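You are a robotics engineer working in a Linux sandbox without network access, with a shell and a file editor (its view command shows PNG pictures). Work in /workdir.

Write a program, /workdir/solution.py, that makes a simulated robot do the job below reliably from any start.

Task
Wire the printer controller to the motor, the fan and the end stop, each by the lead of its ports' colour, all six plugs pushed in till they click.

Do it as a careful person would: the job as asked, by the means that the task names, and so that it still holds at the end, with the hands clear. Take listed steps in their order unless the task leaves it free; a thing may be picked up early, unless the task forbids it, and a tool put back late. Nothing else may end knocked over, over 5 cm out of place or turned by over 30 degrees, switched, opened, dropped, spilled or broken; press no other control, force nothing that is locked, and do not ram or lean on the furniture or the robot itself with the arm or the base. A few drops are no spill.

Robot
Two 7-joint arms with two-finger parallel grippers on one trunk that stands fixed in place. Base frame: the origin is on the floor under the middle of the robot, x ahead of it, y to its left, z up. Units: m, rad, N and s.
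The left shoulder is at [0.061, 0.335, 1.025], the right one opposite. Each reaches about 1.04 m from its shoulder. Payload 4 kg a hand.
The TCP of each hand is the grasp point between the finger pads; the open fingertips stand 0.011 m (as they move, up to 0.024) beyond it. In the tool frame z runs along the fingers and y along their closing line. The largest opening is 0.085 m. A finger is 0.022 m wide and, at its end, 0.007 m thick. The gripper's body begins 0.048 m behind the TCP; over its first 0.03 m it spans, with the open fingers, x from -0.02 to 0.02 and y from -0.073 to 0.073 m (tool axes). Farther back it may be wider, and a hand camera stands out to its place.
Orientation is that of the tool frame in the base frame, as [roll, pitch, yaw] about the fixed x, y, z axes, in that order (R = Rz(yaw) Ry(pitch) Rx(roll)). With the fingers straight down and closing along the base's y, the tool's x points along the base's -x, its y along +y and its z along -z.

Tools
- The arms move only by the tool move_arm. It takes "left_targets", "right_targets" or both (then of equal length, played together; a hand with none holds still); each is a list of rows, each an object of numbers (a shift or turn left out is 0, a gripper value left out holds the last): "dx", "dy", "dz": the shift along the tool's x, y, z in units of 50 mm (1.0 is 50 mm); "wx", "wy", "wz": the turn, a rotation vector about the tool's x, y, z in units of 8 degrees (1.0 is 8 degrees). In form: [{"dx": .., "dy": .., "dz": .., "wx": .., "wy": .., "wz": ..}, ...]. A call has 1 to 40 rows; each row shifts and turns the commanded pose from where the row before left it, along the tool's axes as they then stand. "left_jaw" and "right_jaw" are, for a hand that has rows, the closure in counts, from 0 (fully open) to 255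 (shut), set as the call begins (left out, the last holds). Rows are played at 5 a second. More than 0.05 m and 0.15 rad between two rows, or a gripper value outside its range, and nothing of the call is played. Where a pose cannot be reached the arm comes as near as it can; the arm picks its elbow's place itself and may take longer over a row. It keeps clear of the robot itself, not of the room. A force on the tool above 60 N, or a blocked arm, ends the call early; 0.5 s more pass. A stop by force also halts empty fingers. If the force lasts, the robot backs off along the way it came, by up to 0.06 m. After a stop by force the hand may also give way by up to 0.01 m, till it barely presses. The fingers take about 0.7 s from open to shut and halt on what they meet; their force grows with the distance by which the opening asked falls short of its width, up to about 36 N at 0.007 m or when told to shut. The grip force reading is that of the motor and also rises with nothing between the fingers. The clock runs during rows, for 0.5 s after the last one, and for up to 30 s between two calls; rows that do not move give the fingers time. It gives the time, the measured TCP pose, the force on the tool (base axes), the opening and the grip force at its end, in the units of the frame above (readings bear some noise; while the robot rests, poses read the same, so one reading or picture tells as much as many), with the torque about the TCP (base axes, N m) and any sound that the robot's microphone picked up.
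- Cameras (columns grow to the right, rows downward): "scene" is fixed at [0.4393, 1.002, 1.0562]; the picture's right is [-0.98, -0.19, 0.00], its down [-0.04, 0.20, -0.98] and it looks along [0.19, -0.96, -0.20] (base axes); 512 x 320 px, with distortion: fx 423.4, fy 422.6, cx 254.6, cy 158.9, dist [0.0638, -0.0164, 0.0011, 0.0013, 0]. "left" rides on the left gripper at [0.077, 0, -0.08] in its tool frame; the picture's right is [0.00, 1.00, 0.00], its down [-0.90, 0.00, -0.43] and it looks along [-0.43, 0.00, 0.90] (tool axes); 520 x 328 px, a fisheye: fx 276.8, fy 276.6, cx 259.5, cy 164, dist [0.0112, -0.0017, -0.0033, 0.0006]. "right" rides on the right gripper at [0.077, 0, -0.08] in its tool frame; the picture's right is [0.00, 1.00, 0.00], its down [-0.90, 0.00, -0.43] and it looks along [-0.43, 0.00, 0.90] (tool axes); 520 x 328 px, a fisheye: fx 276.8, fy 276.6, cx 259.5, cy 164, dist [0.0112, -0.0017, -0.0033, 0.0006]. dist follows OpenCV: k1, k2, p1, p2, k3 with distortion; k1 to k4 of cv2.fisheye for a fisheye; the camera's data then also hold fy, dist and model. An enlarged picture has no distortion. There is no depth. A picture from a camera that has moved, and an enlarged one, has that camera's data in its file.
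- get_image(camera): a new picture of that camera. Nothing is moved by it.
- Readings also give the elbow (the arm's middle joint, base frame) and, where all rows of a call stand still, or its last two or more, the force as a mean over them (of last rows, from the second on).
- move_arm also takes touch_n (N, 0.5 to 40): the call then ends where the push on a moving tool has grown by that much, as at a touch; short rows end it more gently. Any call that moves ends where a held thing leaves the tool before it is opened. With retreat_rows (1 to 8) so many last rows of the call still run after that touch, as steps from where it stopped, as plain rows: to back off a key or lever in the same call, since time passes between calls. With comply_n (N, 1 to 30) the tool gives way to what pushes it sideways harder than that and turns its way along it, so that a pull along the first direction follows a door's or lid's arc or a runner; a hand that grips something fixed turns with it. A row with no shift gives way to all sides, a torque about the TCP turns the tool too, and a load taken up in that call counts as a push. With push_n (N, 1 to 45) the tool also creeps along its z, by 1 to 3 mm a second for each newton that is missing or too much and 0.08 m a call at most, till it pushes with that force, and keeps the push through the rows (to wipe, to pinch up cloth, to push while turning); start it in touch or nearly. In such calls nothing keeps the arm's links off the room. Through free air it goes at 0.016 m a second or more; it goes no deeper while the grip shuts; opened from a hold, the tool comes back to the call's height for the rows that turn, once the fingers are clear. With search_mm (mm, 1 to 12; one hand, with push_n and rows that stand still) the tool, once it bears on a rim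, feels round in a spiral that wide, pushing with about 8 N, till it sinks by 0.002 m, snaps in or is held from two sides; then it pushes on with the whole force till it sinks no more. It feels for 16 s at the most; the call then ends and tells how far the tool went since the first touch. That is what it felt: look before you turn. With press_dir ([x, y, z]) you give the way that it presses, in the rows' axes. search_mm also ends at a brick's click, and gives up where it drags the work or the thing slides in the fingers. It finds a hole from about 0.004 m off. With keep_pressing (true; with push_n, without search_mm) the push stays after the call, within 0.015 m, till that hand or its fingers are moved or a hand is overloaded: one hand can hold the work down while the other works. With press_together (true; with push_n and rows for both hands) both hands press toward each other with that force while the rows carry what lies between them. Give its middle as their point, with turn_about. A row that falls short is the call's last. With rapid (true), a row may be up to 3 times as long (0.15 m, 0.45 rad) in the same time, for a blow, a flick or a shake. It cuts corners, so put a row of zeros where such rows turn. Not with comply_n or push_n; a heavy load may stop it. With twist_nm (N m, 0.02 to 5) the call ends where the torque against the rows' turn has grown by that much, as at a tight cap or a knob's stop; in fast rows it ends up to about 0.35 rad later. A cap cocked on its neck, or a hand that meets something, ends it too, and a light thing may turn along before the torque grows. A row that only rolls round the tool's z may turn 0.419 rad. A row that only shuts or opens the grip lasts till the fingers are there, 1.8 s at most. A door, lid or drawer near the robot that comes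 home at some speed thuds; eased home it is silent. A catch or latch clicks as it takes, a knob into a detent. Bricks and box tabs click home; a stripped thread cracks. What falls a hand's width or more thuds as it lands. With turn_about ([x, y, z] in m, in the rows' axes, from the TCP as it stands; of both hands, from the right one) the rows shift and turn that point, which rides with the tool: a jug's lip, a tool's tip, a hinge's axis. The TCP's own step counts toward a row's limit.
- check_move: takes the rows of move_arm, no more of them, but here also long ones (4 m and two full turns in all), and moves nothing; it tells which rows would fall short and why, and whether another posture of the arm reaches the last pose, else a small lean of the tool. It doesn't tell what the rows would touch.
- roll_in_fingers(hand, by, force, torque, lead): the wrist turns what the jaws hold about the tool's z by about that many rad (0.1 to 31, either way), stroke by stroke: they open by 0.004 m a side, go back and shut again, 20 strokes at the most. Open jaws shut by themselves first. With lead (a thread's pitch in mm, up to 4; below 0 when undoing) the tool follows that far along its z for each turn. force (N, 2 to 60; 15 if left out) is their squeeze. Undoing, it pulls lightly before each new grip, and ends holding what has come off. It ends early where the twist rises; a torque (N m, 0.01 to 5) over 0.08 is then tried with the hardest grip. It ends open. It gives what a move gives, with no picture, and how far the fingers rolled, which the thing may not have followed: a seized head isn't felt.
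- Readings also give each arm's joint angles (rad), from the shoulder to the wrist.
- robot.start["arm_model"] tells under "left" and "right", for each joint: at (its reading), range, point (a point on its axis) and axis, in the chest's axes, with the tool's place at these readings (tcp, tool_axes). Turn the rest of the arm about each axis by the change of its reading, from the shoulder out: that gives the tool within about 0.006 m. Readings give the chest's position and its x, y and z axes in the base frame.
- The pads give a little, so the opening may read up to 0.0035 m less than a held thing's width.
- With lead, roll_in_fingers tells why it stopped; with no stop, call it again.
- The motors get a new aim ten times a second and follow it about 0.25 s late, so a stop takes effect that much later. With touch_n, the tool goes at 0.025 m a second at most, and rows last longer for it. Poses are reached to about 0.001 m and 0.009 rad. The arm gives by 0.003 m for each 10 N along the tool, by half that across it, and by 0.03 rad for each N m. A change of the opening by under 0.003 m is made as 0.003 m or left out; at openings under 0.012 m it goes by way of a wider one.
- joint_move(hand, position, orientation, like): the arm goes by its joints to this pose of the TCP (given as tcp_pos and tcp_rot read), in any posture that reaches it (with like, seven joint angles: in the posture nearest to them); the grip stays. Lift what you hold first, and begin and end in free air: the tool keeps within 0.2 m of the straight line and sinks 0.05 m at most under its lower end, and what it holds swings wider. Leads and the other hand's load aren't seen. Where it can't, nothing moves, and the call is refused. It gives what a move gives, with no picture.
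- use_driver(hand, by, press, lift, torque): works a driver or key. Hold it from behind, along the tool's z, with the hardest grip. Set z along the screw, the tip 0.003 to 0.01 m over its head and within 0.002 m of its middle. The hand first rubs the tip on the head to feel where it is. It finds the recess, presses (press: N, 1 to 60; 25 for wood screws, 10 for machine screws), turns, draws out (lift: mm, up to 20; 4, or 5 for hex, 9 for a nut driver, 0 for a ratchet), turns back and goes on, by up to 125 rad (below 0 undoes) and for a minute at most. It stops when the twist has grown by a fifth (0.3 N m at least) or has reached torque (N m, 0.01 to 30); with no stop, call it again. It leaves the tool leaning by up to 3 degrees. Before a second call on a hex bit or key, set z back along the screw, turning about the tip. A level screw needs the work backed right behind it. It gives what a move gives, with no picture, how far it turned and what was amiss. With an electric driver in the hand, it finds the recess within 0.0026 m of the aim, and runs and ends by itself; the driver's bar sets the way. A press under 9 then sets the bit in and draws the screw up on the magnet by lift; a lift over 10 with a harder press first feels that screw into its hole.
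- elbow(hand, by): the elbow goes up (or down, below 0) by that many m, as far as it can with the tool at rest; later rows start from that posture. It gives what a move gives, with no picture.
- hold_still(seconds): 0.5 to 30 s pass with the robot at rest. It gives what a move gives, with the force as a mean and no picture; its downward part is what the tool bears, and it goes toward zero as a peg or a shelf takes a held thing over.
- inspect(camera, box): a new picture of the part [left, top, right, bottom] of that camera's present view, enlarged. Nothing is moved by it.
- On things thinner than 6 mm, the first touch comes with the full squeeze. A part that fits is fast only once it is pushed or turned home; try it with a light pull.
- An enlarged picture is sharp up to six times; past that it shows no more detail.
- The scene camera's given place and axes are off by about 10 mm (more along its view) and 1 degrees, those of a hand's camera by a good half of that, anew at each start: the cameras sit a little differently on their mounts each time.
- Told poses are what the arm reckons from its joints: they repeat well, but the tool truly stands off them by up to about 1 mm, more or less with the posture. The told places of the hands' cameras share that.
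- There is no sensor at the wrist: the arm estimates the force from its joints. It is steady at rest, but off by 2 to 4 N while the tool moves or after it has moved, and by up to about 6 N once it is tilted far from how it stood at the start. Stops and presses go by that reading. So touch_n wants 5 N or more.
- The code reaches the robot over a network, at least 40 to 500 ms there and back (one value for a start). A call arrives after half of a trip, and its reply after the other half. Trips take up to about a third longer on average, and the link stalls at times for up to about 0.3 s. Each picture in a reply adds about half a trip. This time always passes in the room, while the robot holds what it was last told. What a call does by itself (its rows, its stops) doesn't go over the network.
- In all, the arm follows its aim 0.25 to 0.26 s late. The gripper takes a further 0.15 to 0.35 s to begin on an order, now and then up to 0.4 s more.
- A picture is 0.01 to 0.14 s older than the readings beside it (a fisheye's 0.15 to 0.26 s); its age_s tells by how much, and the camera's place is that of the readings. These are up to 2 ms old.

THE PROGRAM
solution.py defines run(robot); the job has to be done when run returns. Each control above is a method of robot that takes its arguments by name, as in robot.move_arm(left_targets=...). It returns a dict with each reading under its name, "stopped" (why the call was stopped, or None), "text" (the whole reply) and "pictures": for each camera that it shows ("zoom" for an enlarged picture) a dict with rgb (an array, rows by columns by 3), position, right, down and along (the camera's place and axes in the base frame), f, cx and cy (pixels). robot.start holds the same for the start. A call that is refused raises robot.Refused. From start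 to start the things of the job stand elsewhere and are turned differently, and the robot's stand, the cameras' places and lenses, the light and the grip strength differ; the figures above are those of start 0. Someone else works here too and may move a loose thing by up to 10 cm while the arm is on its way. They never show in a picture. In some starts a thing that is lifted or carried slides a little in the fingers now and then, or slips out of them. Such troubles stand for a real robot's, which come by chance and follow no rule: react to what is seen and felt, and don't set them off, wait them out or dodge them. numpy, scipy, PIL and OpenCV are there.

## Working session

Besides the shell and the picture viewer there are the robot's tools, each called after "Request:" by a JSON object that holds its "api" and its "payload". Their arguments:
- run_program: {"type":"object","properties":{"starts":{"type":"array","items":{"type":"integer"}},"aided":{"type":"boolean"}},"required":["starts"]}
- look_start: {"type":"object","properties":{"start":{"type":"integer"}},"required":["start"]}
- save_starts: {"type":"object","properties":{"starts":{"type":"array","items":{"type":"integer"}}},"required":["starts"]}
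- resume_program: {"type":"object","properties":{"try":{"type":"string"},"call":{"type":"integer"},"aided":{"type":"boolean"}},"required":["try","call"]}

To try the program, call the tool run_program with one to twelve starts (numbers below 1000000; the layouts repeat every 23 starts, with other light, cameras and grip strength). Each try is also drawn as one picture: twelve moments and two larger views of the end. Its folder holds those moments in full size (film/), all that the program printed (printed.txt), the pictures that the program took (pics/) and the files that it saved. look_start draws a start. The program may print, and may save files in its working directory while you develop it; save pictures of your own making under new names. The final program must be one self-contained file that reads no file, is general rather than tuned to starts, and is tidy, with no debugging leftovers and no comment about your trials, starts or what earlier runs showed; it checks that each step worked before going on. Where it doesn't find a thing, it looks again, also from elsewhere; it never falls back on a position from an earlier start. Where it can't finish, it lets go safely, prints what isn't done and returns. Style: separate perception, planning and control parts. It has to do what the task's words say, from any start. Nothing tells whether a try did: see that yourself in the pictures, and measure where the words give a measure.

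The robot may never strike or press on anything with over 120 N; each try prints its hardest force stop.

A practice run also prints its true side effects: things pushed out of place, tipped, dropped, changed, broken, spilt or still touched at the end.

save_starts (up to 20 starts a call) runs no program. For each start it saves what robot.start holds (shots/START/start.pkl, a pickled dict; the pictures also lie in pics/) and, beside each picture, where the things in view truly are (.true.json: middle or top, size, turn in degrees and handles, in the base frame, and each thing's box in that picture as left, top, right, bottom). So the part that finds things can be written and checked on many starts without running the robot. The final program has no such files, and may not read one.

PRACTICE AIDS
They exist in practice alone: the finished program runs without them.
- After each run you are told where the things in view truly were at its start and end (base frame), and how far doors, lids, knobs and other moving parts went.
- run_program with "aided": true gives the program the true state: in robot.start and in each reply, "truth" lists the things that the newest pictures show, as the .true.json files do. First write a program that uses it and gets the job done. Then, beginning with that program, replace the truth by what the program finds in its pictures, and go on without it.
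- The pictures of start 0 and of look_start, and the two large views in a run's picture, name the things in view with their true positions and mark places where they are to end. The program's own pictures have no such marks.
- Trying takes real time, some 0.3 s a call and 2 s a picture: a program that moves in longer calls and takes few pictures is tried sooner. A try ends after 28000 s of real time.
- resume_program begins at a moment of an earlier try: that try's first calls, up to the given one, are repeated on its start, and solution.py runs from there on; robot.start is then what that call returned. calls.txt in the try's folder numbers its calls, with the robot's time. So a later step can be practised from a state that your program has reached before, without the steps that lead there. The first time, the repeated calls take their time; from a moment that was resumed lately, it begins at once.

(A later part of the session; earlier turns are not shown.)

```bash
cd /workdir && cat src/c_planning.py
```

```text
# ---------------------------------------------------------------- planning

APPROACH = 40 * MM  # the last stretch to a grip runs along the fingers
STANDOFF = 20 * MM  # from a port to the front of a plug that is about to go in
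UPRIGHT = Pose([-16.5 * MM, 0, 0])  # where the fingers' middle line crosses a plug that is to be pushed in
LEAN = 12 * DEG  # keeps the knuckles off the boxes


def hand_axes(heading=0.0, lean=0.0, roll=0.0):
    """Fingers down with the camera behind them. lean tips them toward the heading, roll to its left."""
    return turn(heading * UP) @ turn([roll, 0, 0]) @ turn([0, -lean, 0]) @ np.diag([-1.0, 1.0, -1.0])


def withdrawn(hand, distance):
    return hand @ Pose([0, 0, -distance])


def stretch(hand):
    return np.linalg.norm(withdrawn(hand, WRIST_BEHIND_TCP).p - SHOULDER)


def elbow_at(hand, swivel):
    length, axis = stretch(hand), unit(withdrawn(hand, WRIST_BEHIND_TCP).p - SHOULDER)
    along = (UPPER_ARM ** 2 - FOREARM ** 2 + length ** 2) / (2 * length)
    inward = unit(np.cross(axis, UP))
    outward = np.cos(swivel) * np.cross(inward, axis) + np.sin(swivel) * inward
    return SHOULDER + along * axis + np.sqrt(max(UPPER_ARM ** 2 - along ** 2, 0)) * outward


def elbow_shift(hand, elbow):
    """How far to raise the elbow (below 0, to lower it) so that it stays on the robot's side, away from any wall."""
    swivel = min(np.arange(-120, 121, 2) * DEG, key=lambda swivel: np.linalg.norm(elbow_at(hand, swivel) - elbow))
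    if swivel > SWIVEL - 18 * DEG or abs(swivel) < 12 * DEG:
        return 0.0
    return elbow_at(hand, SWIVEL if swivel > 0 else 0)[2] - elbow[2]


def is_reached(hand, reach=EASY_REACH):
    forearm = unit(withdrawn(hand, WRIST_BEHIND_TCP).p - elbow_at(hand, SWIVEL))
    return stretch(hand) < reach and forearm @ hand.R[:, 2] > np.cos(MOST_BEND)


def within_reach(hand, pivot):
    """The hand, tilted about the pivot toward the shoulder as far as the arm's length and the wrist call for."""
    axis = unit(np.cross(UP, SHOULDER - pivot))
    for angle in np.arange(60) * DEG:
        tilted = Pose(pivot, turn(angle * axis)) @ hand.moved(-pivot)
        if is_reached(tilted):
            break
    return tilted


def viewing_pose(camera, target, heading, slant, distance, roll=0.0):
    """The hand's pose for a look at target along a ray that slants toward heading and rolls to its left."""
    axes = hand_axes(heading, slant - 15 * DEG, roll)
    eye = target - distance * hand_axes(heading, slant, roll)[:, 2]
    return within_reach(Pose(eye - axes @ camera.p, axes), target)


def free_view(row, camera, target, heading, slant, distance, roll=0.0):
    """A viewing pose at that distance or as much farther as leaves the open hand room, or None."""
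    for farther in np.arange(0, 0.2, 0.02):
        hand = viewing_pose(camera, target, heading, slant, distance + farther, roll)
        if (stretch(hand) > LEAST_REACH and room_for(row, [hand], FULL_OPENING) > 15 * MM
                and hand(fingertips(FULL_OPENING))[:, 2].min() > row.bench + 0.05):
            return hand
    return None


def close_views(row, camera, target):
    """The hand's poses for up to three close looks from different sides, the steepest first."""
    hands, sights = [], []
    for slant, roll in np.array([(10, 0), (10, 35), (10, -35), (45, 0), (30, 25), (30, -25)]) * DEG:
        hand = free_view(row, camera, target, row.heading, slant, 0.23, roll)
        if hand is None or len(hands) == 3:
            continue
        sight = unit(target - hand(camera.p))
        if all(sight @ other < np.cos(20 * DEG) for other in sights):
            hands.append(hand)
            sights.append(sight)
    return hands


@lru_cache
def hand_surface(opening):
    """Points on the fingers, the gripper's body, the wrist and the camera, in the tool frame."""
    pad, half = FINGER_WIDTH / 2 / MM, opening / 2 / MM
    behind_tips = [0, 34, 40, 50, 88, 102, 130, 200]
    deep = [pad, pad, 20, 20, 20, 38, 40, 45]
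    wide = [half + 8, half + 8, half + 20, half + 32, max(half + 32, 65), max(half + 32, 65), 50, 45]
    side = np.linspace(-1, 1, 13)
    ring = np.vstack([grid(side, [-1, 1]), grid([-1, 1], side)])
    levels = [np.c_[ring * [np.interp(d, behind_tips, deep), np.interp(d, behind_tips, wide)],
                    np.full(len(ring), TIPS_BEYOND_TCP / MM - d)] for d in (*range(0, 200, 6), 280, 370)]
    camera = grid(np.linspace(45, 105, 5), np.linspace(-25, 25, 5), np.linspace(-125, -68, 5))
    return np.vstack([*levels, camera]) * MM


def fingertips(opening):
    return grid([-FINGER_WIDTH / 2, FINGER_WIDTH / 2],
                np.array([-1, 1]) * (opening / 2 + FINGER_THICKNESS), [TIPS_BEYOND_TCP])


def room_for(row, hands, opening, without=None):
    """The least gap between the hand, at any of these poses, and the row or the space behind it."""
    points = np.vstack([hand(hand_surface(round(opening, 3))) for hand in hands])
    return min(row.clearance(points, without), BACK_ROOM - row.frame.inverse()(points)[:, 0].max())


def between(start, end, step, angle=0.1):
    """Evenly spaced poses from start (left out) to end, no more than step or angle apart."""
    rotation = Rotation.from_matrix(start.R.T @ end.R).as_rotvec()
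    count = int(max(np.linalg.norm(end.p - start.p) / step, np.linalg.norm(rotation) / angle)) + 1
    return [Pose(start.p + share * (end.p - start.p), start.R @ turn(share * rotation))
            for share in np.arange(1, count + 1) / count]


def route(row, start, goal, opening):
    """Waypoints up, across and down to goal, on the lowest way that clears the row and the seated leads."""
    for height in row.bench + np.array([0.095, 0.125, 0.16, 0.2]):
        over = [hand.moved(max(height - hand.p[2], 0) * UP) for hand in (start, goal)]
        over = [within_reach(hand, hand([0, 0, TIPS_BEYOND_TCP])) for hand in over]
        if room_for(row, between(*over, 15 * MM), opening) > 10 * MM:
            break
    return [*over, goal]


# Grips.

@dataclass(frozen=True)
class Style:
    """A way to take hold of something on the bench, in that thing's frame."""
    back: float  # from the front of the plug to the fingers' middle line
    lean: float
    roll: float
    gap: float  # beside each pad before closing
    height: float  # of the fingertips over the bench; 0 is by touch
    cost: float


def styles(backs, leans, rolls):
    """Styles from millimetres and degrees, cheapest first. High ones pass over a cable that lies beside the plug."""
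    found = []
    for back, lean, roll in itertools.product(backs, leans, rolls):
        for gap, height in ((2.5, 0),) if roll else itertools.product((5, 2.5), (1, 4.5)):
            cost = (0.06 * abs(back - 16.5) + 0.012 * abs(lean - 12) + 0.06 * abs(roll) + 0.1 * (5 - gap)
                    + 0.1 * max(height - 1, 0))
            found.append(Style(back * MM, lean * DEG, roll * DEG, gap * MM, height * MM, cost))
    return sorted(found, key=lambda style: style.cost)


PLUG_STYLES = styles((-2, 4, 10, 14, 16.5, 19, 22, 25), (-20, -10, 0, 6, 12, 18, 25, 35),
                     (0, 8, -8, 13, -13, 17, -17, 20, -20))
REGRIP_STYLE = Style(-UPRIGHT.p[0], LEAN, 0, 3 * MM, 1 * MM, 0)
REGRIP_COST = 1.5
CABLE_STYLES = [Style(0, lean * DEG, 0, 5 * MM, 0, 0.02 * lean) for lean in (0, 12, 25)]


@dataclass
class Grip:
    style: Style
    hand: Pose
    opening: float  # before closing
    width: float  # the most that the opening can be once the fingers have closed
    cost: float


def count_near(pose, others, distance):
    return sum(np.linalg.norm(pose.p - other.p) < distance for other in others)


def place_grip(style, thing, width, height, bench):
    """The grip of a style on a thing, as deep as the bench allows; None if the pads would hardly reach its sides."""
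    span = width * np.cos(style.roll) + height * abs(np.sin(style.roll))
    opening = span + 2 * style.gap
    hand = thing @ Pose([-style.back, 0, 0], hand_axes(0, style.lean, style.roll))
    if hand.R[2, 2] > -0.7:
        return None
    too_low = bench + style.height - hand(fingertips(opening))[:, 2].min()
    hand = withdrawn(hand, max(too_low / -hand.R[2, 2], TIPS_BEYOND_TCP - 6 * MM))
    if height <= CABLE_WIDTH:
        return Grip(style, hand, opening, span, style.cost)
    tips = thing.inverse()(hand(grid(np.linspace(-0.5, 0.5, 22) * FINGER_WIDTH, [-span / 2, span / 2], [TIPS_BEYOND_TCP])))
    bites = np.clip(height / 2 - tips[:, 2], 0, height) * (abs(tips[:, 0] + PLUG_LENGTH / 2) < PLUG_LENGTH / 2)
    bite = bites.reshape(-1, 2).mean(0).min()
    if bite < (0.6 * MM if style.roll else 1.8 * MM):
        return None
    return Grip(style, hand, opening, span, style.cost + 0.3 * max(5 - bite / MM, 0))


def clutter(grip, around):
    """A cost for the leads that the fingers would land on, pinch or enclose."""
    along, rise = np.linspace(-1, 1, 9) * FINGER_WIDTH / 2, np.array([0.5, 2, 4, 6, 9, 13, 17, 21, 25, 29, 33]) * MM
    aside = np.linspace(grip.width / 2 + 1.8 * MM, grip.opening / 2 + FINGER_THICKNESS + 0.5 * MM, 6)
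    beside = grid(along, np.r_[-aside, aside], TIPS_BEYOND_TCP - rise)
    above = grid(along, np.linspace(-1, 1, 7) * grip.width / 2, TIPS_BEYOND_TCP - rise[-4:])
    inner = np.where(abs(beside[:, 1]) < grip.opening / 2 + FINGER_THICKNESS / 2, 1.5, 0.5)
    return (40 * np.mean(around.occupied(grip.hand(beside)) * inner)
            + 5 * np.mean(around.occupied(grip.hand(above))))


def is_clear(row, grip):
    way = [withdrawn(grip.hand, distance) for distance in (0, APPROACH / 2, APPROACH)]
    return (all(stretch(hand) > 0.9 * LEAST_REACH and is_reached(hand, FULL_REACH) for hand in way)
            and room_for(row, way, grip.opening) > 3 * MM)


def best_grip(grips, row, around, misses, surcharge=lambda grip: 0, limit=7.0):
    """The cheapest grip for which there is room, or None. misses are hand poses at grips that failed."""
    best = None
    for grip in filter(None, grips):
        if grip.cost >= limit or stretch(grip.hand) > FULL_REACH:
            continue
        grip.cost += 1.5 * count_near(grip.hand, misses, 3 * MM) + 1.2 * count_near(grip.hand, misses, 14 * MM)
        grip.cost += clutter(grip, around) if around else 0
        if grip.cost < limit and is_clear(row, grip):
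            grip.cost += surcharge(grip)
            if grip.cost < limit:
                best, limit = grip, grip.cost
    return best


def plug_grip(row, plug, port, around, misses):
    """The best grip on a loose plug, across its width or its height, or None. It costs more if it can't push it in."""
    def surcharge(grip):
        held = grip.hand.inverse() @ plug.pose
        return REGRIP_COST * (bool(grip.style.roll) or abs(held.R[1, 1]) < 0.7 or not is_good_hold(row, port, squared(held)))

    sides = [(plug.pose, PLUG_WIDTH[plug.colour], PLUG_HEIGHT),
             (right_way_up(plug.pose @ Pose(R=turn([np.pi / 2, 0, 0]))), PLUG_HEIGHT, PLUG_WIDTH[plug.colour])]
    grips = (place_grip(style, *side, row.bench) for style in PLUG_STYLES for side in sides if side[0].R[2, 2] > 0.4)
    return best_grip(grips, row, around, misses, surcharge)


def cable_grip(row, plug, view, misses):
    """The best grip on a plug's cable, as near to the plug as may be, or None."""
    grips = []
    for pose in find_cable(view, row, plug.colour):
        distance = np.linalg.norm(pose.p - plug.pose([-45 * MM, 0, 0]))
        for heading, style in itertools.product(pose.heading + np.array([0, np.pi]), CABLE_STYLES):
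            if distance < 0.16 and abs(wrapped(heading - row.heading)) < 110 * DEG:
                grips.append(place_grip(style, level(pose.p, heading), CABLE_WIDTH + 4 * MM, 0, row.bench))
                grips[-1].cost += distance / 0.05
    return best_grip(grips, row, Surroundings([view], row, plug), misses, limit=12.0)


def is_good_hold(row, port, held, margin=0.0):
    """Whether the hand can seat a plug that it holds at the pose held: by its body, within reach and with room."""
    seated = port.pose @ held.inverse()
    waiting = port.pose @ Pose([-STANDOFF, 0, 0]) @ held.inverse()
    pads = held.inverse()([0, 0, TIPS_BEYOND_TCP - 5 * MM])
    return (-pads[0] < PLUG_LENGTH + 1 * MM + margin / 2 and abs(held.R[2, 0]) < np.sin(29 * DEG)
            and max(stretch(seated), stretch(waiting)) < EASY_REACH + margin
            and room_for(row, [seated], PLUG_WIDTH[port.colour], without=port) > 1.5 * MM - margin / 6)


def squared(held):
    """A plug's pose in the hand once the pads have centred it and laid its sides flat."""
    pitch = np.arctan2(held.R[2, 0], -held.R[0, 0])
    return Pose(held.p * [1, 0, 1], np.diag([-1.0, 1.0, -1.0]) @ turn([0, pitch, 0]))


def resting_hand(spot, held):
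    """The hand's pose that lays the plug flat at the spot, or as nearly as the hand can tilt."""
    hand = spot @ held.inverse()
    axis = np.cross(hand.R[:, 2], -UP)
    excess = max(np.arccos(-hand.R[2, 2]) - 40 * DEG, 0)
    return within_reach(Pose(spot.p, turn(excess * unit(axis))) @ hand.moved(-spot.p), spot.p)


def updated_hold(held, seen, eye):
    """A plug's pose in the hand after a new look. Unless it has slid, only the shift across the sight line is trusted."""
    change = (held.inverse() @ seen).vector()
    ray = unit(held.inverse()(eye))
    across = change[:3] - ray * (ray @ change[:3])
    if np.linalg.norm(across) > 1 * MM or abs(change[3:]).max() > 3 * DEG or np.linalg.norm(change[:3]) > 4 * MM:
        return seen
    return held @ Pose(across)


def grip_in_port(plug_pose, roll=0.0):
    """The hand's pose for taking hold of a plug that sticks in a port."""
    depth = 7 * MM if roll else 2 * MM
    return withdrawn(plug_pose @ Pose(UPRIGHT.p, hand_axes(0, LEAN, roll)), TIPS_BEYOND_TCP - depth)


def roll_for(port):
    """The hand's roll at the port: none if an upright hand reaches it, else across the plug's diagonal."""
    toward_shoulder = -np.sign(port.pose.inverse()(SHOULDER)[1])
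    for roll in toward_shoulder * np.array([0, 34, 42, 50]) * DEG:
        hand = grip_in_port(port.pose, roll)
        if max(stretch(hand), stretch(hand.moved(-STANDOFF * port.pose.R[:, 0]))) < EASY_REACH - 3 * MM:
            break
    return roll


def anchors_of(row, colour):
    """Where a lead's cable is held by a seated plug."""
    return [port.pose([-50 * MM, 0, 0]) for port in row.ports_of(colour) if port.filled]


def free_spot(row, plug, others, surroundings, tried, to_stay=True):
    """A level pose on the bench, near the plug's, where it would lie free and within an upright hand's reach.

    others are the other loose plugs; tried are spots that have been used before.
    If the plug is to stay there, its lead should not be crossed.
    """
    hand = withdrawn(Pose(UPRIGHT.p, hand_axes(0, LEAN)), TIPS_BEYOND_TCP)
    area = grid(np.arange(-40, 12, 3) * MM, np.arange(-27, 28, 3) * MM, [0])
    anchors = anchors_of(row, plug.colour)
    mates = anchors + [other.middle for other in others if other.colour == plug.colour]
    across = row.frame.R[:, 1]
    empty = [port.pose.p for port in row.ports_of(plug.colour) if not port.filled]
    side = np.sign(((empty[0] if anchors else plug.middle) - mates[0]) @ across) if mates else 0
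    spots = []
    for x, y, angle in grid(np.arange(-150, -30, 10) * MM, np.arange(-240, 241, 10) * MM, np.array([0, -20, 20]) * DEG):
        spot = row.frame @ level([x, y, PLUG_HEIGHT / 2], angle)
        distance = np.linalg.norm(spot.p - plug.pose.p)
        if distance > 0.3 or not LEAST_REACH < stretch(spot @ hand) < EASY_REACH:
            continue
        crowd = np.max([around.covered(spot(area)) for around in surroundings], 0).mean()
        taut = sum(max(np.linalg.norm(spot([-50 * MM, 0, 0]) - anchor) - 0.7 * SLACK_SPAN, 0) for anchor in anchors)
        crossed = sum(np.clip(50 * MM - side * (spot.p - mate) @ across, 0, 60 * MM) for mate in mates[:1]) * to_stay
        spots.append((distance + 3 * crowd + 5 * taut + 2 * crossed + 0.03 * abs(angle)
                      + 0.1 * count_near(spot, tried, 20 * MM), spot))
    return min(spots, key=lambda spot: spot[0], default=(0, plug.pose))[1]


def tug_shift(row, plug, grasp, spot):
    """How to move a grasp on a plug's cable so that the plug follows toward the spot and the lead stays slack."""
    wanted = spot.p - plug.pose.p
    wanted = unit(wanted) * np.clip(np.linalg.norm(wanted), 0.04, 0.1)
    span = SLACK_SPAN - np.linalg.norm(grasp - plug.pose.p)

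    def cost(shift):
        taut = sum(max(np.linalg.norm(grasp + shift - anchor) - max(span, np.linalg.norm(grasp - anchor)), 0)
                   for anchor in anchors_of(row, plug.colour))
        push = max(shift @ plug.pose.R[:, 0], 0)
        return np.linalg.norm(shift - wanted) + 10 * taut + push + (np.linalg.norm(shift) < 0.03)

    return min(grid(*[np.arange(-100, 101, 10) * MM] * 2, [0]), key=cost)


# The order of work.

def mate_of(plug, plugs):
    return next((other for other in plugs if other.colour == plug.colour and other is not plug), None)


def port_for(row, plug, plugs):
    """The port to which a plug goes next, and whether that would cross its lead."""
    controller, device = row.ports_of(plug.colour)
    if controller.filled or device.filled:
        return (device if controller.filled else controller), False
    mate = mate_of(plug, plugs)
    reference = mate.middle if mate else (controller.pose.p + device.pose.p) / 2
    on_device_side = (plug.middle - reference) @ (device.pose.p - controller.pose.p) > 0
    if roll_for(device):
        return controller, not on_device_side
    return (device if on_device_side else controller), False


def covered_by(row, port, plug, plugs):
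    """How many loose plugs would lie under the raised stretch of cable once this plug is seated."""
    controller, device = row.ports_of(plug.colour)
    if roll_for(device) and not device.filled:
        port = device
    mate = mate_of(plug, plugs)
    first, second = port.pose, mate.pose if mate else (device if port is controller else controller).pose
    points = [first([-25 * MM, 0, 0]), first([-0.16, 0, 0]), second([-0.16, 0, 0]), second([-25 * MM, 0, 0])]
    share = np.linspace(0, 0.35, 20)[:, None]
    leg = sum(weight * share ** k * (1 - share) ** (3 - k) * points[k] for k, weight in enumerate((1, 3, 3, 1)))
    return sum(np.linalg.norm((leg - other.middle)[:, :2], axis=1).min() < 25 * MM
               for other in plugs if other.colour != plug.colour)


def next_plug(row, plugs, misses, attempts):
    """The loose plug to take next, with its port. attempts counts the steps spent on each lead so far.

    The leads are completed in the order of COLOURS, but first ends go in when it suits: those for far ports early,
    and none over another loose plug if that can be helped. A plug that is awkward to take is seen to early,
    while its other end is free to follow.
    """
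    def cost(plug):
        port, crossed = port_for(row, plug, plugs)
        controller, device = row.ports_of(plug.colour)
        begun = controller.filled or device.filled
        out_of_turn = begun and any(not port.filled for earlier in COLOURS[:COLOURS.index(plug.colour)]
                                    for port in row.ports_of(earlier))
        grip = plug_grip(row, plug, port, None, misses)
        effort = covered_by(row, port, plug, plugs) + 8 * crossed
        if grip is None or grip.cost >= REGRIP_COST:
            effort += 3 if begun else -3
        else:
            effort += min(0.3 * clutter(grip, Surroundings(plug.views, row, plug)), 1)
        far = 40 * max(stretch(grip_in_port(device.pose)) - 0.7, 0) * (not begun and bool(roll_for(device)))
        return effort - far + 20 * out_of_turn - 0.3 * begun + 2 * max(attempts[plug.colour] - 4, 0)

    plug = min(plugs, key=cost)
    return plug, port_for(row, plug, plugs)[0]
```

```bash
cd /workdir && head -c 29000 src/d_control.py
```

```text
# ----------------------------------------------------------------- control

MOST_STEPS = 16


class Setback(Exception):
    """A step did not work out."""


def tcp(reading, hand):
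    return Pose(reading[f"{hand}_tcp_pos"], Rotation.from_euler("xyz", reading[f"{hand}_tcp_rot"]).as_matrix())


def rows_along(start, waypoints, step):
    """The rows of move_arm that lead from start through the waypoints."""
    rows = []
    for waypoint in waypoints:
        for pose in between(start, waypoint, step):
            change = (start.inverse() @ pose).vector() / np.repeat([50 * MM, 8 * DEG], 3)
            rows.append(dict(zip(("dx", "dy", "dz", "wx", "wy", "wz"), change.tolist())))
            start = pose
    return rows


class Arm:
    """The left arm with its gripper and its camera."""

    def __init__(self, robot):
        self.robot = robot
        self.reading = robot.start
        self.lens = View(robot.start["pictures"]["left"])
        self.told_camera = self.pose.inverse() @ self.lens.told
        self.mount = Pose()
        self.sounds = []

    @property
    def pose(self):
        return tcp(self.reading, "left")

    @property
    def camera(self):
        return self.told_camera @ self.mount

    @property
    def opening(self):
        return self.reading["left_opening"]

    @property
    def force(self):
        return np.array(self.reading["left_force"])

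    def heard(self, sound):
        return any(sound in heard for heard in self.sounds)

    def play(self, rows, **options):
        """Plays rows; False if they were cut short."""
        for first in range(0, len(rows), 40):
            self.reading = self.robot.move_arm(left_targets=rows[first:first + 40], **options)
            self.sounds += re.findall(r"heard: (.*)", self.reading["text"])
            if self.reading["stopped"]:
                return False
        return True

    def move(self, *waypoints, step=30 * MM, **options):
        return self.play(rows_along(self.pose, waypoints, step) + [{}] * 2, **options)

    def creep(self, target, direction, distances, **options):
        """Closes in on target along direction in stages, each of which takes out the last one's error."""
        return all(self.move(target.moved(-distance * MM * direction), step=3 * MM, **options)
                   for distance in distances)

    def grip(self, opening):
        counts = int(np.clip(255 * (1 - opening / FULL_OPENING), 0, 255))
        self.play([{}] * 6, left_jaw=counts)

    def look(self, points=None):
        """A picture, enlarged around the points if any are given."""
        if points is None:
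            return View(self.robot.get_image(camera="left")["pictures"]["left"], self.mount)
        pixels = np.clip(self.lens.project(points, self.pose @ self.camera), 0, self.lens.size)
        half = np.maximum(np.ptp(pixels, axis=0) / 2, 44)
        middle = np.clip((pixels.min(0) + pixels.max(0)) / 2, half, self.lens.size - half)
        box = [int(value) for value in (*(middle - half), *(middle + half))]
        return View(self.robot.inspect(camera="left", box=box)["pictures"]["zoom"], self.mount)

    def tuck_elbow(self):
        shift = elbow_shift(self.pose, np.array(self.reading["left_elbow"]))
        if abs(shift) > 0.03:
            self.reading = self.robot.elbow(hand="left", by=float(shift))

    def make_ready(self):
        """Moves the right hand out of the way and gives the left wrist room to turn both ways."""
        right = tcp(self.reading, "right")
        rest = Pose([0.32, -0.36, 1.1], right.R)
        self.reading = self.robot.move_arm(right_targets=rows_along(right, [rest], 30 * MM))
        home = Pose([0.42, 0.15, 1.1], hand_axes())
        self.move(home)
        if abs(self.reading["left_joint angles"][6]) > np.pi / 2:
            self.flip_wrist()
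            self.move(home)

    def flip_wrist(self):
        """Changes to the wrist's other posture, with the hand almost in line with the forearm so that it swings little."""
        hand = self.pose
        wrist = withdrawn(hand, WRIST_BEHIND_TCP).p
        forearm = unit(wrist - self.reading["left_elbow"])
        bend = np.arccos(hand.R[:, 2] @ forearm)
        self.move(Pose(wrist, turn(unit(np.cross(hand.R[:, 2], forearm)) * (bend - 0.3))) @ hand.moved(-wrist))
        joints = np.array(self.reading["left_joint angles"]) * [1, 1, 1, 1, 1, -1, 1] + [0, 0, 0, 0, np.pi, 0, np.pi]
        self.reading = self.robot.joint_move(hand="left", position=self.reading["left_tcp_pos"],
                                             orientation=self.reading["left_tcp_rot"], like=wrapped(joints).tolist())


class Job:
    """The steps of the work. Each checks its outcome and raises Setback if that is not as meant."""

    def __init__(self, robot):
        self.arm = Arm(robot)
        self.row = None
        self.views = []  # of the bench, from the last survey
        self.plugs = []  # the loose plugs that it found, but for the one in work
        self.load = None  # the plug between the fingers, in the hand's frame
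        self.taken = None  # that plug where it was taken up
        self.hanging = {}  # by port, plugs that stick in it but are not home
        self.misses = []  # the hand's poses at grips that failed
        self.spots = []  # where plugs have been laid down
        self.colour = COLOURS[0]  # of the lead in work
        self.attempts = dict.fromkeys(COLOURS, 0)

    def travel(self, goal, opening=None, careful=False):
        """Goes to goal over the things on the bench. A careful hand stops if its lead snags."""
        waypoints = route(self.row, self.arm.pose, goal, max(opening or 0, self.arm.opening))
        options = {"touch_n": 10} if careful else {}
        if opening is not None:
            options["left_jaw"] = int(255 * (1 - opening / FULL_OPENING))
        if not self.arm.move(*waypoints, **options):
            raise Setback("the hand was stopped on its way")

    def look_with(self, hand, points):
        self.travel(hand, FULL_OPENING)
        view = self.arm.look(points)
        self.arm.tuck_elbow()
        return view

    def look_from(self, target, heading, slant, distance, points):
        """A picture of the points from that side, or from more in front if the hand has no room there."""
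        for heading, slant in ((heading, slant), (self.row.heading, slant), (self.row.heading, 35 * DEG)):
            if hand := free_view(self.row, self.arm.camera, target, heading, slant, distance):
                return self.look_with(hand, points)
        return self.arm.look()

    # Finding things.

    def find_boxes(self):
        for x, y in ((0.68, 0.28), (0.62, 0.1), (0.78, 0.25), (0.5, 0.28), (0.62, -0.1)):
            self.arm.move(viewing_pose(self.arm.camera, np.array([x, y, TYPICAL_BENCH]), 0, 15 * DEG, 0.45))
            guess = find_controller(self.arm.look())
            if guess is None:
                continue
            for aside, slant, distance in ((0, 50, 0.34), (-0.05, 58, 0.4), (0.05, 45, 0.3)):
                self.arm.move(viewing_pose(self.arm.camera, guess([0, aside, 0]), guess.heading, slant * DEG, distance))
                self.row = find_row(self.arm.look(guess(corners([0, -0.3, -0.06], [0, 0.3, 0.06]))), guess)
                if self.row and self.measure_ports():
                    return
        self.row = None
        raise Setback("the boxes were not found")

    def measure_ports(self):
        """Measures the ports closely, and with them the camera's mount; False if a box was not seen well."""
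        row, sightings = self.row, []
        for box, pose in sorted(row.boxes.items(), key=lambda item: row.frame.inverse()(item[1].p)[1]):
            ports = [port for port in row.ports if port.box == box]
            patches = np.vstack([port.pose(corners([0, -0.032, -0.027], [0, 0.032, 0.027])) for port in ports])
            angles = [(0, 35), (0, 62), (-35, 45), (35, 45), (-18, 55), (18, 55)]
            wanted, seen = (4 if box == "controller" else 2), 0
            for aside, slant in angles:
                view = self.look_from(pose.p, row.heading + aside * DEG, slant * DEG, 0.19, patches)
                found = [(view, port, measure_patch(view, port)) for port in ports]
                found = [sighting for sighting in found if sighting[2] is not None]
                sightings += found
                seen += bool(found)
                if seen == wanted:
                    break
            if not seen:
                return False
        self.arm.mount, self.row, misfits = calibrate(row, sightings)
        return np.median(misfits) < 0.5 * MM

    def survey(self):
        """The loose plugs of the leads that are not done."""
        row = self.row
        wanted = {colour: sum(not port.filled for port in row.ports_of(colour)) for colour in COLOURS}
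        found = {colour: [] for colour in COLOURS if wanted[colour]}
        stations = [(-0.11, -0.12, 0), (-0.11, 0.12, 0), (-0.04, 0.26, 0), (-0.04, -0.26, 0), (-0.03, 0, 0), (-0.24, 0, 0)]
        stations[:2] = sorted(stations[:2], key=lambda station: np.linalg.norm(row.frame(station) - self.arm.pose.p))
        self.views = []
        for station in stations:
            area = row.frame(station + corners([-0.15, -0.2, 0], [0.15, 0.2, 0]))
            self.views.append(self.look_from(row.frame(station), row.heading, 15 * DEG, 0.37, area))
            found = {colour: distinct(plugs + find_plugs(self.views[-1], row, colour))[:wanted[colour]]
                     for colour, plugs in found.items()}
            if sum(plug.score > 0.7 for plugs in found.values() for plug in plugs) == sum(wanted.values()):
                break
        return sum(found.values(), [])

    def check_ports(self, ports):
        """Looks whether each port has its plug. One counts as home only if it was also heard to click."""
        for box, pose in self.row.boxes.items():
            pending = [port for port in ports if port.box == box]
            for aside, slant in ((0, 15), (-30, 25), (30, 25)):
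                if not pending:
                    break
                area = np.vstack([port.pose(corners([-0.045, -0.02, 0], [0.01, 0.02, 0])) for port in pending])
                view = self.look_from(area.mean(0), pose.heading + aside * DEG, slant * DEG, 0.2, area)
                for port in list(pending):
                    self.hanging[port] = plug = locate_in_port(view, port)
                    if port.filled and is_home(plug, port):
                        self.hanging[port] = None
                    elif port.filled:
                        continue
                    pending.remove(port)
            for port in pending:
                port.filled = False

    def look_closely(self, plug):
        """The plug as seen from above and from two sides."""
        area = plug.pose(corners([-0.06, -0.035, 0], [0.025, 0.035, 0.03]))
        views = [self.look_with(hand, area) for hand in close_views(self.row, self.arm.camera, plug.middle)[::-1]]
        found = locate_loose(views[::-1], self.row, plug) if views else None
        if found is None:
            raise Setback(f"the {plug.colour} plug was not found on a close look")
        return found

    # Handling.

    def lower_onto(self, grip):
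        """Brings the open fingers down to a grip on the bench, by feel."""
        arm, down = self.arm, grip.hand.R[:, 2]
        self.travel(withdrawn(grip.hand, APPROACH), grip.opening)
        if arm.creep(grip.hand, down, (18, 12), touch_n=8):
            arm.creep(grip.hand, down, (0,) if grip.style.height else (2, -3), touch_n=6)
        if (grip.hand.p - arm.pose.p) @ down > 3 * MM:
            self.misses.append(grip.hand)
            raise Setback("the fingers came down on something")

    def close_on(self, plug, grip):
        """Shuts the fingers on a plug that lies between them, and notes how they hold it."""
        arm = self.arm
        arm.grip(0)
        if not PLUG_HEIGHT - 2 * MM < arm.opening < grip.width + 1.5 * MM:
            self.misses.append(grip.hand)
            raise Setback(f"the fingers did not close on the {plug.colour} plug alone")
        self.load = Plug(plug.colour, arm.pose.inverse() @ plug.pose)
        if abs(self.load.pose.R[1, 1]) > 0.7:
            self.load.pose = squared(self.load.pose)

    def pick(self, plug, grip):
        """Takes a plug from the bench and lifts it."""
        self.lower_onto(grip)
        self.close_on(plug, grip)
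        self.taken = plug
        if not grip.style.roll and abs(plug.pose.R[2, 2] - 1) < 1e-4:
            seen = self.look_in_hand((3, 1, 0.02, 0.02, 0.02, 0.02))
            self.load = seen if seen.score > 0.4 else self.load
        self.lift()

    def regrip(self):
        """Rests the plug on the bench between the barely opened fingers, and takes it again squarely."""
        arm, colour = self.arm, self.load.colour
        plug = Plug(colour, self.bring_down(to_stay=False))
        self.load = None
        arm.grip(PLUG_WIDTH[colour] + 2 * REGRIP_STYLE.gap)
        seen = locate_released(arm.look(plug.pose(corners([-0.04, -0.015, -0.006], [0.025, 0.015, 0.006]))), plug)
        if seen is None:
            raise Setback(f"the {colour} plug did not stay between the fingers")
        plug.pose = plug.pose @ Pose(plug.pose.inverse()(seen.pose.p) * [1, 0, 0])
        grip = place_grip(REGRIP_STYLE, plug.pose, PLUG_WIDTH[colour], PLUG_HEIGHT, self.row.bench)
        arm.move(grip.hand.moved(max(arm.pose.p[2] - grip.hand.p[2], 3 * MM) * UP), grip.hand, step=2 * MM, touch_n=7)
        self.close_on(plug, grip)
        seen = self.look_in_hand((4, 1, 0.5, 0.3, 2, 0.3))
        self.load = seen if seen.score > 0.4 else self.load
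        self.lift()

    def holds_well(self, port):
        square = -1.5 * MM < self.arm.opening - PLUG_WIDTH[port.colour] < 0.45 * MM
        return square and is_good_hold(self.row, port, self.load.pose, 4 * MM)

    def look_in_hand(self, leeway):
        hand, load = self.arm.pose, self.load
        view = self.arm.look((hand @ load.pose)(corners([-28 * MM, -13 * MM, -9 * MM], [12 * MM, 13 * MM, 9 * MM])))
        return locate_in_hand(view, hand, self.arm.opening, load.colour, load.pose, leeway)

    def lift(self):
        """Draws the plug back a little, from under anything that lies on it, and raises it."""
        hand = self.arm.pose
        back = hand.moved(-12 * MM * (hand @ self.load.pose).R[:, 0] + 4 * MM * UP)
        if not self.arm.move(back, withdrawn(back, APPROACH), touch_n=12):
            raise Setback(f"the {self.load.colour} lead did not come up freely")

    def let_go(self):
        """Opens the fingers a little and draws them out from among the leads."""
        arm, self.load = self.arm, None
        arm.grip(arm.opening + 10 * MM)
        if arm.pose.p[2] < self.row.bench + 0.08:
            arm.move(withdrawn(arm.pose, APPROACH), step=10 * MM)

    def lower_load(self):
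        """Lowers the plug till it or a finger touches."""
        arm = self.arm
        lowest = min(arm.pose(fingertips(arm.opening))[:, 2].min(), (arm.pose @ self.load.pose).p[2] - PLUG_HEIGHT / 2)
        arm.move(arm.pose.moved((self.row.bench + 1 * MM - lowest) * UP), step=3 * MM, touch_n=7)

    def bring_down(self, to_stay):
        """Takes the plug to a free spot on the bench, which is returned, and still holds it.

        The lead's other end follows somewhat, so the spot is chosen anew from above it.
        A plug that is taken backward goes past the spot first, which takes the spring out of its cable.
        """
        arm, row, held = self.arm, self.row, self.load.pose
        surroundings = [Surroundings(self.views, row, self.taken)]
        spot = free_spot(row, self.taken, self.plugs, surroundings, self.spots, to_stay)
        self.travel(resting_hand(spot, held).moved(45 * MM * UP), careful=True)
        plug = Plug(self.load.colour, arm.pose @ held)
        surroundings.append(Surroundings([arm.look()], row, plug))
        spot = free_spot(row, Plug(plug.colour, spot), self.plugs, surroundings, self.spots, to_stay)
        self.spots.append(spot)
        over = resting_hand(spot, held).moved(20 * MM * UP)
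        backward = np.clip((self.taken.pose.p - spot.p) @ spot.R[:, 0], 0, 30 * MM)
        past = over.moved(-backward * spot.R[:, 0])
        if not arm.move(past.moved(25 * MM * UP), past, over, step=10 * MM, touch_n=10):
            raise Setback(f"the {plug.colour} plug did not get to a free spot")
        self.lower_load()
        return spot

    def check_hold(self, port):
        """Looks at the plug in the hand anew, in case it has slid or rolled."""
        colour, held = self.load.colour, self.load.pose
        if self.arm.opening < PLUG_WIDTH[colour] - 1.5 * MM:
            raise Setback(f"the {colour} plug slipped in the fingers")
        askew = self.arm.opening > PLUG_WIDTH[colour] + 0.35 * MM
        seen = self.look_in_hand((3, 1, 3, 8 if askew else 0.3, 8, 0.3))
        if seen.score < 0.45:
            raise Setback(f"the {colour} plug was not seen well between the fingers")
        self.load.pose = updated_hold(held, seen.pose, self.arm.camera.p)
        if not is_good_hold(self.row, port, self.load.pose, 8 * MM):
            raise Setback(f"the {colour} plug slid too far in the fingers")

    def push_home(self, port, feel):
        """One push into the port, straight or feeling round for the slot. True if the plug clicked."""
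        arm, axis = self.arm, port.pose.R[:, 0]
        seated = port.pose @ self.load.pose.inverse()
        arm.move(seated.moved(-26 * MM * axis), step=10 * MM, touch_n=12)
        arm.creep(seated, axis, (20, 15, 10.5), touch_n=8)
        arm.sounds.clear()
        if feel:
            arm.play([{}] * 5, push_n=22, search_mm=4, press_dir=(axis @ arm.pose.R).tolist())
        else:
            arm.move(seated.moved(11 * MM * axis), step=1.2 * MM, touch_n=21)
        for farther, force in ((15 * MM, 28), (12 * MM, 36)):
            if not arm.heard("snap") and (seated.p - arm.pose.p) @ axis < NOSE_LENGTH - 1 * MM:
                more = max(force + arm.force @ axis, 8)
                arm.move(Pose(arm.pose.p + farther * axis, seated.R), step=1.2 * MM, touch_n=float(min(more + 4, 40)))
        for _ in range(3):
            if (push := -arm.force @ axis) > 7:
                arm.move(arm.pose.moved(-0.5 * MM * push * axis), step=2 * MM)
        return arm.heard("snap") and not arm.heard("pop")

    def insert(self, port):
        """Seats the plug that the hand holds, and lets go of it."""
        arm = self.arm
        for attempt in range(3):
            waiting = port.pose @ Pose([-55 * MM, 0, 0])
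            hand = within_reach(waiting @ self.load.pose.inverse(), waiting.p)
            if attempt:
                arm.move(hand, step=5 * MM, touch_n=12)
            else:
                self.travel(hand, careful=True)
            self.check_hold(port)
            if self.push_home(port, feel=attempt > 0):
                port.filled = True
                return self.let_go()
            self.draw_out(port)
        raise Setback(f"the plug did not click into {port}")

    def draw_out(self, port):
        """Pulls the plug straight back. The second move makes up for what the arm had given under a push."""
        out = self.arm.pose.moved(-26 * MM * port.pose.R[:, 0])
        if not all(self.arm.move(out, step=1.5 * MM, touch_n=40) for _ in range(2)):
            self.load = None
            raise Setback(f"the plug did not come out of {port}")

    def transfer(self, source, pose, target):
        """Takes the plug that sticks in one port at pose, rolling the hand as need be, and seats it in the target."""
        arm, roll = self.arm, roll_for(target)
        hand = grip_in_port(pose, roll)
        width = PLUG_WIDTH[source.colour] * np.cos(roll) + PLUG_HEIGHT * abs(np.sin(roll))
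        self.travel(withdrawn(hand, APPROACH), width + 8 * MM)
        if not arm.creep(hand, hand.R[:, 2], (22, 8, 0), touch_n=10):
            raise Setback(f"the fingers met something on their way to {source}")
        arm.grip(0)
        if abs(arm.opening - width) > 2 * MM:
            raise Setback(f"the fingers got no hold on the plug in {source}")
        self.taken, self.load = Plug(source.colour, pose), Plug(source.colour, arm.pose.inverse() @ pose)
        self.draw_out(source)
        source.filled = False
        self.insert(target)

    def tug(self, plug):
        """Moves a plug that can't be gripped toward a free spot by its cable."""
        arm = self.arm
        view = arm.look(plug.pose(corners([-0.17, -0.1, 0], [0, 0.1, 0])))
        grips = [cable_grip(self.row, plug, seen, self.misses) for seen in (view, *self.views)]
        grip = next((grip for grip in grips if grip), None)
        if grip is None:
            raise Setback(f"there is no way to take hold of the {plug.colour} lead")
        spot = free_spot(self.row, plug, self.plugs, [Surroundings(self.views, self.row, plug)], self.spots)
        self.lower_onto(grip)
        arm.grip(0)
        self.misses.append(grip.hand)
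        if arm.opening < CABLE_WIDTH / 2:
            raise Setback(f"the fingers missed the {plug.colour} cable")
        shift = tug_shift(self.row, plug, arm.pose([0, 0, TIPS_BEYOND_TCP]), spot)
        raised = arm.pose.moved(4 * MM * UP)
        arm.move(raised, raised.moved(shift), touch_n=7)
        self.let_go()

    def recover(self):
        """Frees the hand. What it still holds is laid down, at a free spot if the hand gets there."""
        if self.load and self.arm.opening > CABLE_WIDTH / 2:
            try:
                self.bring_down(to_stay=True)
            except Setback:
                self.lower_load()
        self.let_go()

    # The whole.

    def step(self):
        """Brings one plug nearer to its port."""
        row = self.row
        for port in row.ports:
            plug = self.hanging.pop(port, None)
            if plug:
                self.colour = port.colour
                return self.transfer(port, plug.pose, port)
        for self.colour in COLOURS:
            controller, device = row.ports_of(self.colour)
            if controller.filled and not device.filled and roll_for(device) and self.attempts[self.colour] < 12:
                return self.transfer(controller, controller.pose, device)
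        plugs = self.survey()
        if not plugs:
            raise Setback("no loose plug was found")
        plug, port = next_plug(row, plugs, self.misses, self.attempts)
        self.colour, self.plugs = plug.colour, [other for other in plugs if other is not plug]
        plug = self.look_closely(plug)
        grip = plug_grip(row, plug, port, Surroundings(plug.views, row, plug), self.misses)
        if grip is None:
            return self.tug(plug)
        self.pick(plug, grip)
        for _ in range(2):
            if not self.holds_well(port):
                self.regrip()
        self.insert(port)

    def work(self):
        self.arm.make_ready()
        self.find_boxes()
        ports = self.row.ports
        for _ in range(MOST_STEPS):
            try:
                self.step()
                unsure = ports if all(port.filled for port in ports) else []
            except Setback as setback:
                print(f"Setback: {setback}.")
                self.recover()
                unsure = self.row.ports_of(self.colour)
            self.attempts[self.colour] += 1
            self.check_ports(unsure)
            if all(port.filled for port in ports):
                break

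    def finish(self):
        """Empties the hand and takes it clear of the work."""
        if self.row:
            if self.load:
                self.recover()
            self.travel(viewing_pose(self.arm.camera, self.row.frame([-0.1, 0, 0]), self.row.heading, 30 * DEG, 0.4),
                        FULL_OPENING)

    def report(self):
        if self.row is None:
            return "Not done: no lead is wired."
        empty = [str(port) for port in self.row.ports if not port.filled]
        return f"Not done: {', '.join(empty)}." if empty else "Done: all six plugs clicked and are seen to be home."


def run(robot):
    job = Job(robot)
    for part in (job.work, job.finish):
        try:
            part()
        except (Setback, robot.Refused) as trouble:
            print(f"Stopped: {trouble}.")
    print(job.report())
```

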